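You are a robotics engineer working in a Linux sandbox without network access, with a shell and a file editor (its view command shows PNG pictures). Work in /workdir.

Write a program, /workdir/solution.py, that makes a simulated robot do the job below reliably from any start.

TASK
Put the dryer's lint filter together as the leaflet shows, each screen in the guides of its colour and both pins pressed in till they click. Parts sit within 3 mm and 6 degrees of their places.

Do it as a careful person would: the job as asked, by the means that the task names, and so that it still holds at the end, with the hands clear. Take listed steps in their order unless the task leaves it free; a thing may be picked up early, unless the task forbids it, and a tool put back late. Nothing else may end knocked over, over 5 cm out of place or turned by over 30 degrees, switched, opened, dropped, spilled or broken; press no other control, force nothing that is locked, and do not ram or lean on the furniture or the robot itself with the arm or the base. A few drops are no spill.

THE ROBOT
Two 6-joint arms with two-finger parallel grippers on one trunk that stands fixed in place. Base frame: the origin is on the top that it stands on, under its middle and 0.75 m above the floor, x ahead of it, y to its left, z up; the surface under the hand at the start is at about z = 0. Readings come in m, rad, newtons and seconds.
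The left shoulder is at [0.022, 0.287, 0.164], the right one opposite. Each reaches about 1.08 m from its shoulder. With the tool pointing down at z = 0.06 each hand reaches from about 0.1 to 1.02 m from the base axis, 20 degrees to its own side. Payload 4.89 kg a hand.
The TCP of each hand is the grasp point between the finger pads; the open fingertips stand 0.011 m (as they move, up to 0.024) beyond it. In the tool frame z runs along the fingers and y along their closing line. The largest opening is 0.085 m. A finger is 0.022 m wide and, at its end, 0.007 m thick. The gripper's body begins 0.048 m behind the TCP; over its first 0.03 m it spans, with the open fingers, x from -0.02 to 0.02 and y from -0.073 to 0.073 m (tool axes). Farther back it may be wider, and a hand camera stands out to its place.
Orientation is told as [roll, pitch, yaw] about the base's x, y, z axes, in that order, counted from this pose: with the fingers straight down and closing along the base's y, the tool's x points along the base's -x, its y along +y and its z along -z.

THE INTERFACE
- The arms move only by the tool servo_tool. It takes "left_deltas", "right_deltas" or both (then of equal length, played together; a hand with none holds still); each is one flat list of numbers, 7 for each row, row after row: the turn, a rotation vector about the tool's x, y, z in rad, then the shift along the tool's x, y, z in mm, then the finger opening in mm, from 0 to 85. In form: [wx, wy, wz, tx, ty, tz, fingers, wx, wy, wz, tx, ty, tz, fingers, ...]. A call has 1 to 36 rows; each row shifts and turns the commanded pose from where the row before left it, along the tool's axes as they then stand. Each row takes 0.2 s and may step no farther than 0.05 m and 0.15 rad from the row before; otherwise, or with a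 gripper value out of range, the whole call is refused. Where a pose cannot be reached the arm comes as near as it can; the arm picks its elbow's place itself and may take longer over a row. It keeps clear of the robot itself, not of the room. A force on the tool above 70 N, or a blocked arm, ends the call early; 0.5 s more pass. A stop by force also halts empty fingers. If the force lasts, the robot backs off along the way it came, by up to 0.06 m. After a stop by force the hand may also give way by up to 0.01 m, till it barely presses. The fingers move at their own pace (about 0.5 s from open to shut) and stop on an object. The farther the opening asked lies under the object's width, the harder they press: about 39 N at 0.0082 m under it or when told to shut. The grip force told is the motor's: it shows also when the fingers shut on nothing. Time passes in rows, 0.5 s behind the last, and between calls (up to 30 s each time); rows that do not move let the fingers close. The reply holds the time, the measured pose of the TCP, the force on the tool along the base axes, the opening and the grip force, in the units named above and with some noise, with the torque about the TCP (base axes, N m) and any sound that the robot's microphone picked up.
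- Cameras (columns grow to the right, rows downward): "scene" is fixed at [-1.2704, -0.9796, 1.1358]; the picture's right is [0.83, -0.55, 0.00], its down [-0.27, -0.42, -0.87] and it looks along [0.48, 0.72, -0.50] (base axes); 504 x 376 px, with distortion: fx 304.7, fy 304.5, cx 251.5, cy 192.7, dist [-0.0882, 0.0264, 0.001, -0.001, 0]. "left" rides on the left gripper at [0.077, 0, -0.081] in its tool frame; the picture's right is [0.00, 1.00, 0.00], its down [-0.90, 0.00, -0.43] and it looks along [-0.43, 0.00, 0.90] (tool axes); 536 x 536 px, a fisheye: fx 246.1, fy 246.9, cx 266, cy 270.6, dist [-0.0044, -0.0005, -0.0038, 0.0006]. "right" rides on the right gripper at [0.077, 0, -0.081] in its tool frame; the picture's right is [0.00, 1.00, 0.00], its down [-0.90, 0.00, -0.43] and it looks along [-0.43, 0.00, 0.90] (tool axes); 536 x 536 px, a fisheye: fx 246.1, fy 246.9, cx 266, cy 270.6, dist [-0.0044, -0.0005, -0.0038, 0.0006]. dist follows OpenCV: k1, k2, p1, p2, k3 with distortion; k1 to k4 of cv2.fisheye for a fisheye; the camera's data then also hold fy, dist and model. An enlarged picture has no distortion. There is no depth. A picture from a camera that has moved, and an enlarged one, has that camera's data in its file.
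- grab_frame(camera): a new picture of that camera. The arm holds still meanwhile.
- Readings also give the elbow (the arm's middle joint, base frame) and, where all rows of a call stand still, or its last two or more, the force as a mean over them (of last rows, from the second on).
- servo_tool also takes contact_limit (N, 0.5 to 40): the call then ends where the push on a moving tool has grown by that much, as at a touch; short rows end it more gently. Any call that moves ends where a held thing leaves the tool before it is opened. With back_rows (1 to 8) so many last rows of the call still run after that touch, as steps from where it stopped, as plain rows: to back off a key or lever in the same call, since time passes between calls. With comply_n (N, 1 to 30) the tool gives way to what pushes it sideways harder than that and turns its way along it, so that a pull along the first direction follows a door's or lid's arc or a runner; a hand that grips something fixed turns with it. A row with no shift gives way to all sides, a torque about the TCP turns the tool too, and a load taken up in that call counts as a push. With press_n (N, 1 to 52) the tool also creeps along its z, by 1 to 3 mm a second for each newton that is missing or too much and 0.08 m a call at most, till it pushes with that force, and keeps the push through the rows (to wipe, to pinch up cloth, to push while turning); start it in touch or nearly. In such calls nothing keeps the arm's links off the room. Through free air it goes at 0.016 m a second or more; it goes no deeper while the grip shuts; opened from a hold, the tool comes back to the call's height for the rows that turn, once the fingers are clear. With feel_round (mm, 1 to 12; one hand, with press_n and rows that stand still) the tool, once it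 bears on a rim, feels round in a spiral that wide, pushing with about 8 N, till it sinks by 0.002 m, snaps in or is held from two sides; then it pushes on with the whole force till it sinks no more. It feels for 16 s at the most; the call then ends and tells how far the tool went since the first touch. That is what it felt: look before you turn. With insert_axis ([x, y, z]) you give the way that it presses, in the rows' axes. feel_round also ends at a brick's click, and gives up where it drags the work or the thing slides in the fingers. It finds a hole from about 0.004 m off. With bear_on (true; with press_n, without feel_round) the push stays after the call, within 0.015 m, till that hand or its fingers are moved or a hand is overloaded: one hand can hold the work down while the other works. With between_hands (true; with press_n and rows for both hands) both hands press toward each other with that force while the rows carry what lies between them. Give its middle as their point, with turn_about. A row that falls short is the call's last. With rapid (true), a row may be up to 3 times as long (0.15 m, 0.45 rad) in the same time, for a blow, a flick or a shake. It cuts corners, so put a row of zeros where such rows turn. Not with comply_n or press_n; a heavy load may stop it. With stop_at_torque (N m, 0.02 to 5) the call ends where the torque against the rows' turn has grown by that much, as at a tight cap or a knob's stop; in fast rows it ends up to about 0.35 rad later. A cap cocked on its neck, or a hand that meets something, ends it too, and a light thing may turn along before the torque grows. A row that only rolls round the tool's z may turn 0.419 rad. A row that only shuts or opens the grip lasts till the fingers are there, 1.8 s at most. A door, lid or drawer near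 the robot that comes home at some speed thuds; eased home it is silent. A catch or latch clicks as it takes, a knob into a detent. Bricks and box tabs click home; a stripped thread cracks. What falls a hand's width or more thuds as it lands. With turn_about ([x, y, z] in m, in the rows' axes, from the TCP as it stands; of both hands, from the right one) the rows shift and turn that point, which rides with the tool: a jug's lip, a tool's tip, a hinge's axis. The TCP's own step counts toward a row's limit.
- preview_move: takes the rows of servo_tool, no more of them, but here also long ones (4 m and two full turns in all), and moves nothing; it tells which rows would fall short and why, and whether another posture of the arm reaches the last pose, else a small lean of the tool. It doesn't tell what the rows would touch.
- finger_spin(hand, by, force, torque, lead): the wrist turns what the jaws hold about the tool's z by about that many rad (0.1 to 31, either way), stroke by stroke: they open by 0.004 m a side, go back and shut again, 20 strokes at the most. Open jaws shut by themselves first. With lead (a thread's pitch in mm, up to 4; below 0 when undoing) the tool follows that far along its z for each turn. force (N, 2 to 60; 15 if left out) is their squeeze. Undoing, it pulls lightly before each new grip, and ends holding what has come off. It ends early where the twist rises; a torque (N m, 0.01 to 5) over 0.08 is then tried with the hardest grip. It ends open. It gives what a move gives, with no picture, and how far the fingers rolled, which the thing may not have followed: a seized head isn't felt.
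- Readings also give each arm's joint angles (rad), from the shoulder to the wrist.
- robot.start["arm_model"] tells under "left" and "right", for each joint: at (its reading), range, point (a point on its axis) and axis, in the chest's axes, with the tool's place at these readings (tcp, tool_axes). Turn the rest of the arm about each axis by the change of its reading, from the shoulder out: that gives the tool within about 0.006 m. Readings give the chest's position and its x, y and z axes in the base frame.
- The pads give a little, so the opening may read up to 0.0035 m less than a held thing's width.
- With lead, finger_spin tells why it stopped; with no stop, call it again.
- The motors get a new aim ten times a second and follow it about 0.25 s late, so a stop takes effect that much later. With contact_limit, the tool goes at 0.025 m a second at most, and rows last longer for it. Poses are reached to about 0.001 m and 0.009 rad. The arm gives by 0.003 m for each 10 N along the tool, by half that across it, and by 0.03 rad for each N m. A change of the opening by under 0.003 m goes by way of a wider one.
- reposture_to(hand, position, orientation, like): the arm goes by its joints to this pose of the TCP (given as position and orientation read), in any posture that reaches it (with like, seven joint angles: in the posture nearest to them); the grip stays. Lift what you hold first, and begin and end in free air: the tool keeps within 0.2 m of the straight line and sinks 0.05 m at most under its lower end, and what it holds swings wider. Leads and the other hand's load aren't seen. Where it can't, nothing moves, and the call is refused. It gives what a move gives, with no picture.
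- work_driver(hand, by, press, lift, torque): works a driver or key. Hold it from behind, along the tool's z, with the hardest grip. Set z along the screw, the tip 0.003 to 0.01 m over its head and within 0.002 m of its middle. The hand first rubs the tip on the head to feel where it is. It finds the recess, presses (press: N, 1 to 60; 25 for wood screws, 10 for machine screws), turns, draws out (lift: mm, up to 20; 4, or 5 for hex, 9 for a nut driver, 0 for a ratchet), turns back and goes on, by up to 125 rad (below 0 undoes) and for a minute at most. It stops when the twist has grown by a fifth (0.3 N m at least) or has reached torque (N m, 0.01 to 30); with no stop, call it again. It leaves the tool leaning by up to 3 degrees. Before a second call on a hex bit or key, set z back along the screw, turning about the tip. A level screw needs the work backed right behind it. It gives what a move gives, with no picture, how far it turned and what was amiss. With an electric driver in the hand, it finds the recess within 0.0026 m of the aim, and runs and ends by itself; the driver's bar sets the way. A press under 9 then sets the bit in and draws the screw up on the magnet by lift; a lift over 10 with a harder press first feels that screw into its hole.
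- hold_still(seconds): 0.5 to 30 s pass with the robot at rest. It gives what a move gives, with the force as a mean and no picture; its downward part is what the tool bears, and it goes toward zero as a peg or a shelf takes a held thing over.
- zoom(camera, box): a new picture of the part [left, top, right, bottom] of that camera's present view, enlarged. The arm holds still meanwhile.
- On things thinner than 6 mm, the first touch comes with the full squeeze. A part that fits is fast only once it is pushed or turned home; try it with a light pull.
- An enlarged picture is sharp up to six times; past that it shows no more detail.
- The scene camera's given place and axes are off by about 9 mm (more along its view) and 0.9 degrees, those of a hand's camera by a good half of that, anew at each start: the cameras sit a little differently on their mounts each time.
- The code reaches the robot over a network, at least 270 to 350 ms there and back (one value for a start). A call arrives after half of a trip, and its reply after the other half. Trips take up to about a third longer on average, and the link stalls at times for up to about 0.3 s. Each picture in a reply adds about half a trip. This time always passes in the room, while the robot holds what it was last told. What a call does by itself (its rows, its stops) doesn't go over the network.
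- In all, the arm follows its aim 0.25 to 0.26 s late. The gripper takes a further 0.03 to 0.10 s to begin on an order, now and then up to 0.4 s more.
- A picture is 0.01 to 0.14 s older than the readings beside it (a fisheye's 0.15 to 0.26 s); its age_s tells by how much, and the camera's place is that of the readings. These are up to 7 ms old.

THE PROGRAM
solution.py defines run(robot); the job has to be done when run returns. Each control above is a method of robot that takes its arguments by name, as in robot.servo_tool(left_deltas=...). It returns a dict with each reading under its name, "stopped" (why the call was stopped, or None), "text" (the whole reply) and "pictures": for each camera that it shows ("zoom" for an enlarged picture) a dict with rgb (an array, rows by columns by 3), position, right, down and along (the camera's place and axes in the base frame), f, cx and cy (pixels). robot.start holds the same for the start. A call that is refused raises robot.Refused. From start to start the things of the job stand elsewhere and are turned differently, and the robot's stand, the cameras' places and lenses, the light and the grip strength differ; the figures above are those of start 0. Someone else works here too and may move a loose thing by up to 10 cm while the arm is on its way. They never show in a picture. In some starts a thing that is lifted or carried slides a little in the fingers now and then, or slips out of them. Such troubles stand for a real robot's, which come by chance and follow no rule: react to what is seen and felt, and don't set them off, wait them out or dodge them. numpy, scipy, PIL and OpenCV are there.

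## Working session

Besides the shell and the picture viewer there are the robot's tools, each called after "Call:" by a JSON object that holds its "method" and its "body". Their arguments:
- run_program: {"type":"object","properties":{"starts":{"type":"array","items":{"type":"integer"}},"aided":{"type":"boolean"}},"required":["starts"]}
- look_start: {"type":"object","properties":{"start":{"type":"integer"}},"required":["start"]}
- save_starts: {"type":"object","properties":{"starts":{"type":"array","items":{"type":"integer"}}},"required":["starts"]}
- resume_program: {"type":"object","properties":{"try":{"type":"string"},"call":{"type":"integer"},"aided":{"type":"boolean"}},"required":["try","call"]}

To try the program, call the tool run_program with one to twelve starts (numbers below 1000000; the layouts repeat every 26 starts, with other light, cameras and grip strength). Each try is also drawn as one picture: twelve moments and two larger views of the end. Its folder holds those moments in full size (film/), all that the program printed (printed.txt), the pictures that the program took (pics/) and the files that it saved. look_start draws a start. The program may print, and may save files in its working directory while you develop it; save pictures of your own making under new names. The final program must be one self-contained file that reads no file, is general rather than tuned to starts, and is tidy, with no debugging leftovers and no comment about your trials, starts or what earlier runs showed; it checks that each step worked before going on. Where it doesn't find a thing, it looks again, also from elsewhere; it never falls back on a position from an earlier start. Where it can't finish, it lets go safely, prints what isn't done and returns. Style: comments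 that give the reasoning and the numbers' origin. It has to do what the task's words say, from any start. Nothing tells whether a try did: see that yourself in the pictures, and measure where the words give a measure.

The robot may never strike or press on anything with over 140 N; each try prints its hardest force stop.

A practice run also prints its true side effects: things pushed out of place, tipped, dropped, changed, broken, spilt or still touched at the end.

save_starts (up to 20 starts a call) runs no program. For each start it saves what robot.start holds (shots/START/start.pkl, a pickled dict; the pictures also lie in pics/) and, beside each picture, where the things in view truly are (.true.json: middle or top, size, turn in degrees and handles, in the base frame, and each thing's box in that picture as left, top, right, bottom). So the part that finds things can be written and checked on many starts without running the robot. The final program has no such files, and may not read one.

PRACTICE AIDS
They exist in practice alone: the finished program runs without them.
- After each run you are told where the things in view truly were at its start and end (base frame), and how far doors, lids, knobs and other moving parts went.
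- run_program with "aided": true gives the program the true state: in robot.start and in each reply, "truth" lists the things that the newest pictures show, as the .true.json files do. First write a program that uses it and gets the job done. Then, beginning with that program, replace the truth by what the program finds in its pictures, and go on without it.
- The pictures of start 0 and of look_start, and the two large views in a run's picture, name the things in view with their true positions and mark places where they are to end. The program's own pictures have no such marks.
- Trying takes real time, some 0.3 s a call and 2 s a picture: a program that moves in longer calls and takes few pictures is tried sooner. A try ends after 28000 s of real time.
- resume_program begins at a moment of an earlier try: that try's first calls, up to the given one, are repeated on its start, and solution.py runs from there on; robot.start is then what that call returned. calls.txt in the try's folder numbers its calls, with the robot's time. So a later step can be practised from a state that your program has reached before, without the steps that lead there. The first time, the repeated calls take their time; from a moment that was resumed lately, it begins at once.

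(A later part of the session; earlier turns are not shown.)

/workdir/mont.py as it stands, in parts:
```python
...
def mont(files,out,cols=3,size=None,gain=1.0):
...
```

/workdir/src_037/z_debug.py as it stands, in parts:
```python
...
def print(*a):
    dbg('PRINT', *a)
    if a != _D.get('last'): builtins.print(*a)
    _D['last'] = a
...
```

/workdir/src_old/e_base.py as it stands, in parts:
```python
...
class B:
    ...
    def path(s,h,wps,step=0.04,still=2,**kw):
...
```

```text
truly, at the end (base frame, m): filter housing middle [0.31, -0.045, 0.026], turned 0.0 degrees; orange mesh screen middle [0.25, -0.046, 0.038], turned -180.0 degrees; green mesh screen middle [0.31, -0.044, 0.038], turned -179.0 degrees; purple mesh screen middle [0.37, -0.045, 0.038], turned 0.0 degrees; filter foam block middle [0.341, -0.044, 0.037], turned -180.0 degrees; filter foam block middle [0.281, -0.045, 0.037], turned 0.0 degrees; seal frame middle [0.31, -0.044, 0.043], turned 0.0 degrees; filter cover middle [0.31, -0.045, 0.07], turned 1.0 degrees; locking pin middle [0.204, -0.045, 0.048], turned 4.0 degrees; locking pin middle [0.416, -0.044, 0.048], turned 41.0 degrees; lint filter leaflet middle [0.56, 0.018, 0.133], turned -90.0 degrees; lint filter fittings board middle [0.325, -0.254, 0.01], turned -90.0 degrees; lint filter parts board middle [0.31, 0.253, 0.017], turned -90.0 degrees; top white drawer unit drawer middle [0.169, -0.17, -0.111], slid to 0.0 (shut 0.0, open 0.475)
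truly, parts that move: trolley castor turns from 0 (shut) to 360 (open) degrees: 0 at the start, 0 to 0 on the way, 0 at the end; trolley wheel turns from 0 (shut) to 360 (open) degrees: 0 at the start, 0 to 0 on the way, 0 at the end; top white drawer unit drawer slides from 0 (shut) to 475 (open) mm: 0 at the start, 0 to 0 on the way, 0 at the end; second white drawer unit drawer slides from 0 (shut) to 475 (open) mm: 0 at the start, 0 to 0 on the way, 0 at the end; trolley castor turns from 0 (shut) to 360 (open) degrees: 0 at the start, 0 to 0 on the way, 0 at the end; trolley castor turns from 0 (shut) to 360 (open) degrees: 0 at the start, 0 to 0 on the way, 0 at the end; trolley wheel turns from 0 (shut) to 360 (open) degrees: 0 at the start, 0 to 0 on the way, 0 at the end; trolley wheel turns from 0 (shut) to 360 (open) degrees: 0 at the start, 0 to 0 on the way, 0 at the end
the filter is together

start 1087: the program ran to its end; ended at 954 s after 925 calls; force stops 0; side effects: none; picture: runs/040_start1087/film.png
truly, at the start (base frame, m): filter housing middle [0.32, 0.026, 0.026], turned -149.0 degrees; orange mesh screen middle [0.37, 0.19, 0.039], turned -93.0 degrees; green mesh screen middle [0.376, 0.3, 0.039], turned -93.0 degrees; purple mesh screen middle [0.373, 0.245, 0.039], turned -93.0 degrees; filter foam block middle [0.119, 0.16, 0.03], turned -58.0 degrees; filter foam block middle [0.169, 0.329, 0.012], turned 1.0 degrees; seal frame middle [0.253, -0.269, 0.023], turned -89.0 degrees; filter cover middle [0.383, -0.267, 0.032], turned -89.0 degrees; locking pin middle [0.149, 0.014, 0.02], turned -9.0 degrees; locking pin middle [0.135, 0.233, 0.02], turned -158.0 degrees; lint filter leaflet middle [0.56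, 0.018, 0.133], turned -90.0 degrees; lint filter parts board middle [0.318, 0.248, 0.017], turned -93.0 degrees; cream trolley middle [0.488, 0.525, 0.382], turned -90.0 degrees; trolley castor middle [0.307, 0.433, 0.028], turned to 0.0 degrees (shut 0.0, open 360.0); trolley wheel middle [0.302, 0.433, 0.015], turned to 0.0 degrees (shut 0.0, open 360.0)
truly, at the end (base frame, m): filter housing middle [0.319, 0.026, 0.026], turned -149.0 degrees; orange mesh screen middle [0.371, 0.058, 0.038], turned 31.0 degrees; green mesh screen middle [0.319, 0.027, 0.038], turned 31.0 degrees; purple mesh screen middle [0.268, -0.004, 0.038], turned 31.0 degrees; filter foam block middle [0.346, 0.042, 0.037], turned -149.0 degrees; filter foam block middle [0.293, 0.01, 0.037], turned 31.0 degrees; seal frame middle [0.318, 0.026, 0.043], turned 31.0 degrees; filter cover middle [0.319, 0.027, 0.07], turned -149.0 degrees; locking pin middle [0.41, 0.081, 0.049], turned -123.0 degrees; locking pin middle [0.228, -0.028, 0.048], turned -101.0 degrees; lint filter leaflet middle [0.56, 0.018, 0.133], turned -90.0 degrees; lint filter fittings board middle [0.317, -0.268, 0.01], turned -89.0 degrees; lint filter parts board middle [0.318, 0.248, 0.017], turned -93.0 degrees; top white drawer unit drawer middle [0.169, -0.17, -0.111], slid to 0.0 (shut 0.0, open 0.475)
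truly, parts that move: trolley castor turns from 0 (shut) to 360 (open) degrees: 0 at the start, 0 to 0 on the way, 0 at the end; trolley wheel turns from 0 (shut) to 360 (open) degrees: 0 at the start, 0 to 0 on the way, 0 at the end; top white drawer unit drawer slides from 0 (shut) to 475 (open) mm: 0 at the start, 0 to 0 on the way, 0 at the end; second white drawer unit drawer slides from 0 (shut) to 475 (open) mm: 0 at the start, 0 to 0 on the way, 0 at the end; trolley castor turns from 0 (shut) to 360 (open) degrees: 0 at the start, 0 to 0 on the way, 0 at the end; trolley wheel turns from 0 (shut) to 360 (open) degrees: 0 at the start, 0 to 0 on the way, 0 at the end; trolley castor turns from 0 (shut) to 360 (open) degrees: 0 at the start, 0 to 0 on the way, 0 at the end; trolley wheel turns from 0 (shut) to 360 (open) degrees: 0 at the start, 0 to 0 on the way, 0 at the end
the foam block was laid down for a better grasp; looking again
the filter is together
```

```bash
cd /workdir; ls runs/040_start1078/pics | grep png | tail -40 | tr '\n' ' '; echo; ls runs/040_start1079/pics | grep png | tail -60 | tr '\n' ' '; echo; cat mont.py; grep -v preview runs/040_start1079/calls.txt | tail -150 | awk '{printf "%s:%s:%s ", $1,$2,substr($4,1,4)}'
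```

```text
357_right.png 361_right.png 374_right.png 377_right.png 380_right.png 388_zoom.png 391_zoom.png 406_zoom.png 407_zoom.png 410_zoom.png 411_zoom.png 423_zoom.png 424_zoom.png 430_zoom.png 434_zoom.png 452_right.png 456_right.png 459_right.png 465_zoom.png 468_zoom.png 483_zoom.png 484_zoom.png 488_zoom.png 501_zoom.png 511_zoom.png 514_zoom.png 533_zoom.png 534_zoom.png 536_zoom.png 537_zoom.png 550_zoom.png 551_zoom.png 569_zoom.png 572_zoom.png 591_zoom.png 592_zoom.png 594_zoom.png 595_zoom.png 609_zoom.png 610_zoom.png 
141_zoom.png 161_zoom.png 162_zoom.png 164_zoom.png 165_zoom.png 179_zoom.png 180_zoom.png 191_zoom.png 194_zoom.png 215_zoom.png 216_zoom.png 218_zoom.png 219_zoom.png 233_zoom.png 234_zoom.png 252_zoom.png 255_zoom.png 275_zoom.png 276_zoom.png 278_zoom.png 279_zoom.png 292_zoom.png 293_zoom.png 308_zoom.png 311_zoom.png 327_zoom.png 328_zoom.png 330_zoom.png 331_zoom.png 344_zoom.png 345_zoom.png 351_zoom.png 354_zoom.png 369_zoom.png 370_zoom.png 375_zoom.png 387_zoom.png 398_zoom.png 401_zoom.png 430_zoom.png 433_zoom.png 437_right.png 440_right.png 444_right.png 510_zoom.png 513_zoom.png 599_zoom.png 602_zoom.png 621_zoom.png 622_zoom.png 624_zoom.png 625_zoom.png 639_zoom.png 640_zoom.png 714_zoom.png 717_zoom.png 852_zoom.png 855_zoom.png 929_zoom.png 932_zoom.png 
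import sys,cv2,numpy as np
def mont(files,out,cols=3,size=None,gain=1.0):
    ims=[]
    for f in files:
        im=cv2.imread(f) if isinstance(f,str) else f
        if size: im=cv2.resize(im,(size,int(size*im.shape[0]/im.shape[1])),interpolation=cv2.INTER_AREA if size<im.shape[1] else cv2.INTER_CUBIC)
        ims.append(np.clip(im*gain,0,255).astype(np.uint8))
    h=max(i.shape[0] for i in ims);w=max(i.shape[1] for i in ims)
    rows=(len(ims)+cols-1)//cols
    M=np.zeros((rows*h,cols*w,3),np.uint8)
    for k,i in enumerate(ims):
        M[k//cols*h:k//cols*h+i.shape[0],k%cols*w:k%cols*w+i.shape[1]]=i
    cv2.imwrite(out,M)
if __name__=='__main__':
    mont(sys.argv[4:],sys.argv[1],int(sys.argv[2]),int(sys.argv[3]))
316:456.1:zoom 321:459.5:serv 322:461.4:serv 323:463.4:serv 324:465.9:serv 325:469.2:serv 326:471.1:serv 329:479.6:serv 330:479.9:zoom 331:480.5:zoom 333:483.4:serv 334:485.6:serv 335:486.0:zoom 336:488.1:serv 337:489.6:serv 338:491.0:serv 339:493.3:serv 340:494.5:serv 341:496.8:serv 342:498.5:serv 343:499.5:serv 344:501.2:serv 346:506.2:serv 347:506.6:zoom 356:514.6:serv 357:515.0:zoom 359:517.4:serv 360:517.7:zoom 369:525.1:serv 370:528.3:serv 371:530.1:serv 372:532.6:serv 373:535.4:serv 374:536.9:serv 375:538.7:serv 376:540.4:serv 387:548.9:serv 388:549.3:zoom 390:551.6:serv 391:552.0:zoom 392:553.8:serv 394:558.2:serv 395:558.6:grab 397:563.0:serv 398:563.4:grab 400:566.8:serv 401:567.2:grab 465:612.4:serv 466:612.7:zoom 468:615.1:serv 469:615.5:zoom 536:653.9:serv 537:657.8:serv 538:659.6:serv 539:661.9:serv 540:665.2:serv 541:666.7:serv 542:668.6:serv 543:670.2:serv 552:678.4:serv 553:678.8:zoom 555:681.1:serv 556:681.5:zoom 565:688.3:serv 566:691.3:serv 567:693.2:serv 568:695.8:serv 569:698.9:serv 570:700.8:serv 573:706.2:serv 574:706.6:zoom 575:707.3:zoom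 576:711.0:serv 577:711.4:zoom 578:712.0:zoom 579:714.5:serv 580:716.1:serv 581:717.6:serv 582:719.6:serv 583:722.1:serv 584:724.6:serv 585:727.3:serv 586:728.9:serv 587:730.2:serv 588:731.8:serv 590:736.4:serv 591:736.8:zoom 592:737.9:zoom 664:780.5:serv 665:780.8:zoom 667:783.3:serv 668:783.6:zoom 728:818.1:serv 729:822.4:serv 730:824.0:serv 731:828.1:serv 732:830.0:serv 733:832.0:serv 800:870.2:serv 801:870.6:zoom 803:873.0:serv 804:873.4:zoom 876:914.2:serv 877:914.6:zoom 879:917.0:serv 880:917.4:zoom 935:949.6:serv 936:954.1:serv 937:956.2:serv 938:958.6:serv 939:961.5:serv 940:963.3:serv 942:970.1:serv 943:978.3:serv 944:980.6:serv 945:982.2:serv 946:983.9:serv 947:985.5:serv 948:986.8:serv 955:997.0:serv 956:997.4:zoom 958:999.8:serv 959:1000.1:zoom 967:1007.0:serv 968:1011.1:serv 969:1012.9:serv 970:1015.4:serv 971:1018.3:serv 972:1020.2:serv 975:1029.2:serv 976:1030.8:serv 977:1031.2:zoom 978:1031.9:zoom 979:1035.9:serv 980:1036.3:zoom 981:1037.0:zoom 982:1039.5:serv 983:1041.0:serv 984:1042.4:serv 985:1044.3:serv 986:1046.8:serv 987:1049.2:serv 988:1051.9:serv 989:1053.5:serv 990:1055.0:serv 991:1056.7:serv 993:1061.5:serv 994:1061.9:zoom 995:1062.8:zoom 996:1064.6:serv 
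```

```bash
cd /workdir && cat > /tmp/m.py <<'EOF'
import sys,glob,os,cv2,numpy as np
sys.path.insert(0,'/workdir')
from mont import mont
def pics(run):
    return sorted(glob.glob(f'runs/{run}/pics/*.png'), key=lambda f:int(os.path.basename(f).split('_')[0]))
def lab(f,size):
    im=cv2.imread(f); im=cv2.resize(im,(size,size),interpolation=cv2.INTER_AREA)
    cv2.putText(im,os.path.basename(f).split('_')[0],(4,16),0,0.55,(0,255,255),2); return im
a=pics('040_start1078'); print(len(a),[os.path.basename(f)[:-4] for f in a])
b=pics('040_start1079'); print(len(b))
num=lambda f:int(os.path.basename(f).split('_')[0])
mont([lab(f,250) for f in b if num(f)>=387],'v/a.png',6)
mont([lab(f,250) for f in a if 290<=num(f)<=501],'v/b.png',6)
EOF
python3 /tmp/m.py
```

```text
96 ['000_scene', '000_left', '000_right', '007_zoom', '010_right', '011_zoom', '016_zoom', '017_zoom', '021_zoom', '022_zoom', '026_right', '029_right', '033_right', '040_zoom', '044_zoom', '061_zoom', '062_zoom', '064_zoom', '065_zoom', '080_zoom', '081_zoom', '094_zoom', '097_zoom', '122_zoom', '123_zoom', '125_zoom', '126_zoom', '140_zoom', '141_zoom', '156_zoom', '159_zoom', '179_zoom', '180_zoom', '182_zoom', '184_zoom', '197_zoom', '198_zoom', '211_zoom', '214_zoom', '237_zoom', '238_zoom', '240_zoom', '241_zoom', '254_zoom', '255_zoom', '275_zoom', '278_zoom', '298_zoom', '299_zoom', '301_zoom', '302_zoom', '315_zoom', '316_zoom', '331_zoom', '334_zoom', '354_right', '357_right', '361_right', '374_right', '377_right', '380_right', '388_zoom', '391_zoom', '406_zoom', '407_zoom', '410_zoom', '411_zoom', '423_zoom', '424_zoom', '430_zoom', '434_zoom', '452_right', '456_right', '459_right', '465_zoom', '468_zoom', '483_zoom', '484_zoom', '488_zoom', '501_zoom', '511_zoom', '514_zoom', '533_zoom', '534_zoom',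 '536_zoom', '537_zoom', '550_zoom', '551_zoom', '569_zoom', '572_zoom', '591_zoom', '592_zoom', '594_zoom', '595_zoom', '609_zoom', '610_zoom']
98
```

View /workdir/v/a.png

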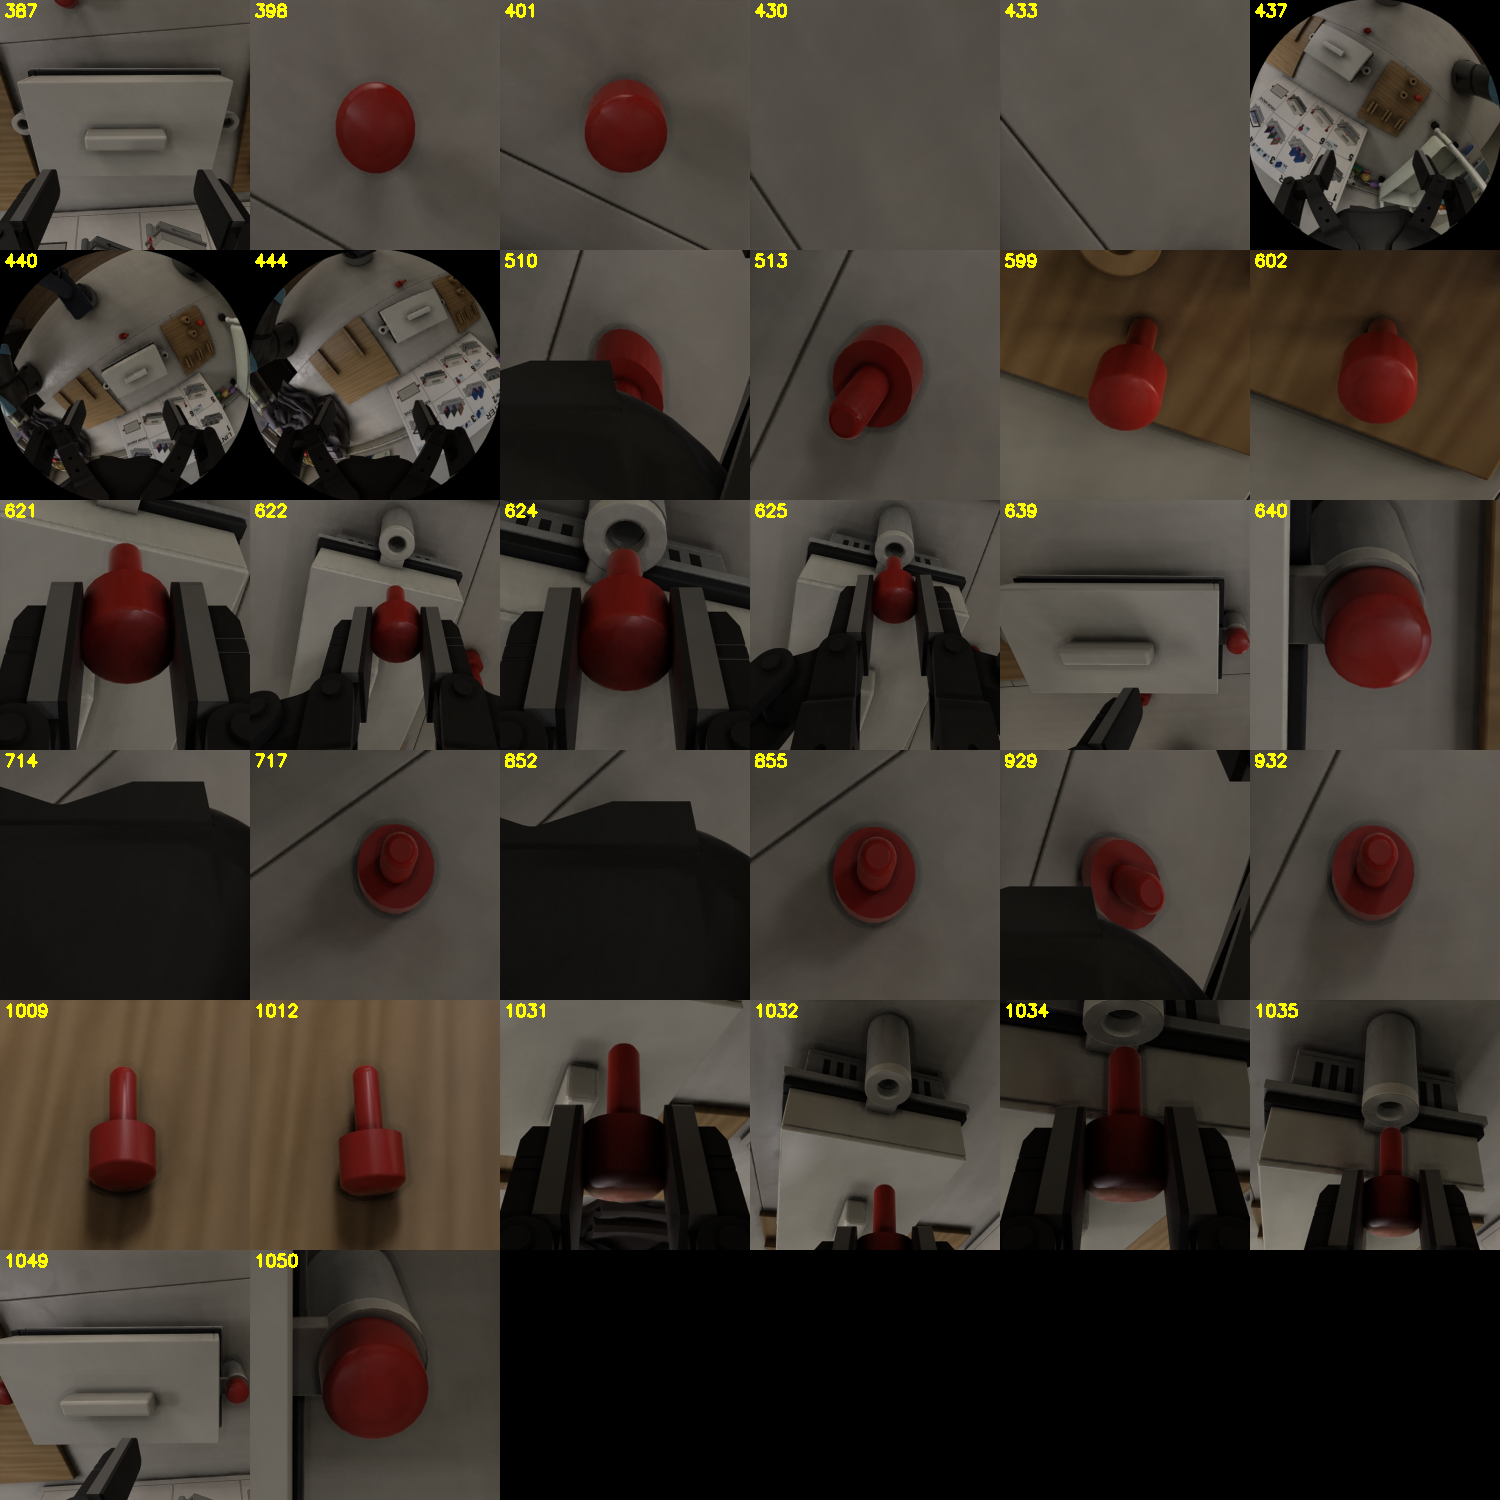

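View /workdir/v/b.png

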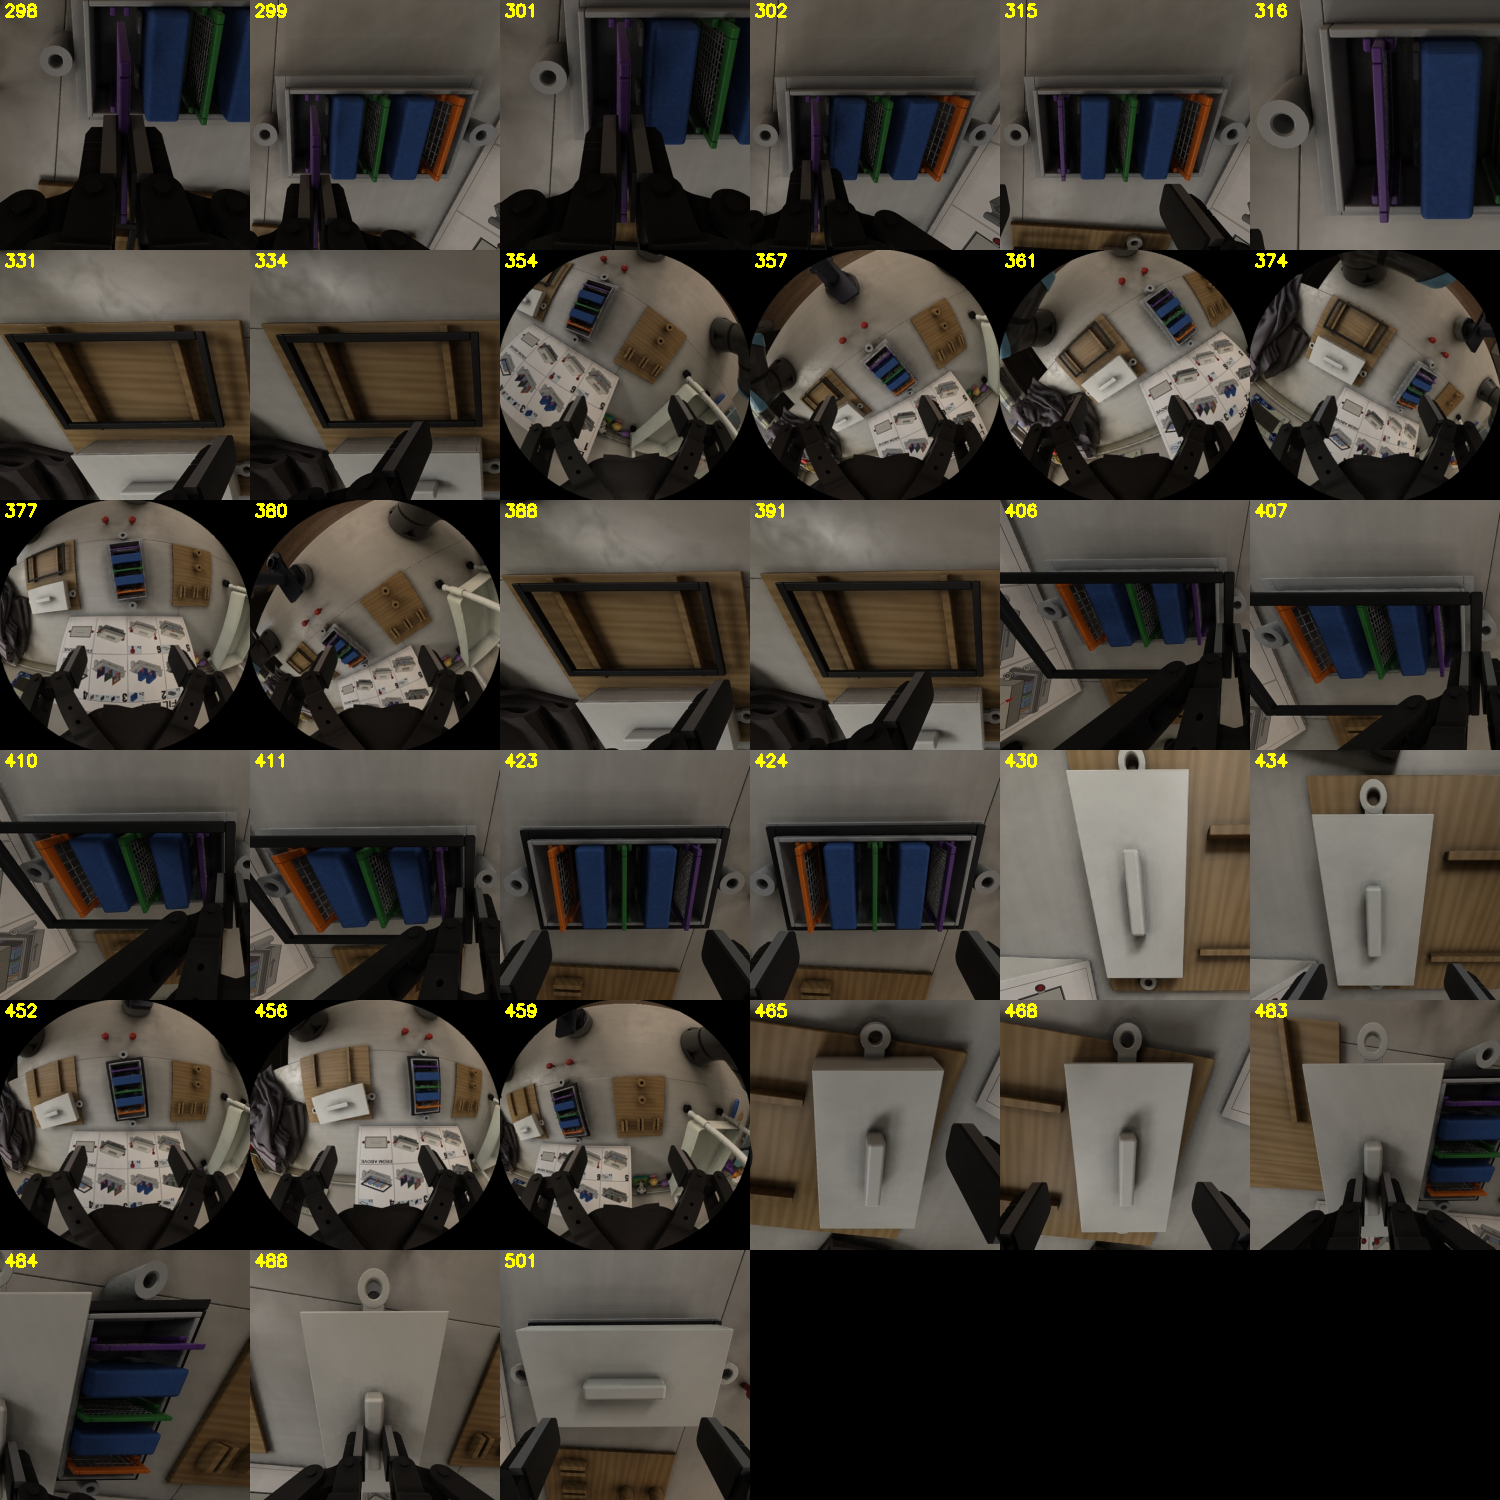

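```bash
cd /workdir && md5sum solution.py runs/040_start1087/solution.py && grep -c "DBG" solution.py; python3 -c "import solution; print(solution.run)"; rm -rf __pycache__
```

```text
ac152b825f92d245d1c00e35542b43b6  solution.py
ac152b825f92d245d1c00e35542b43b6  runs/040_start1087/solution.py
0
<function run at 0x7f5bf45f4860>
```

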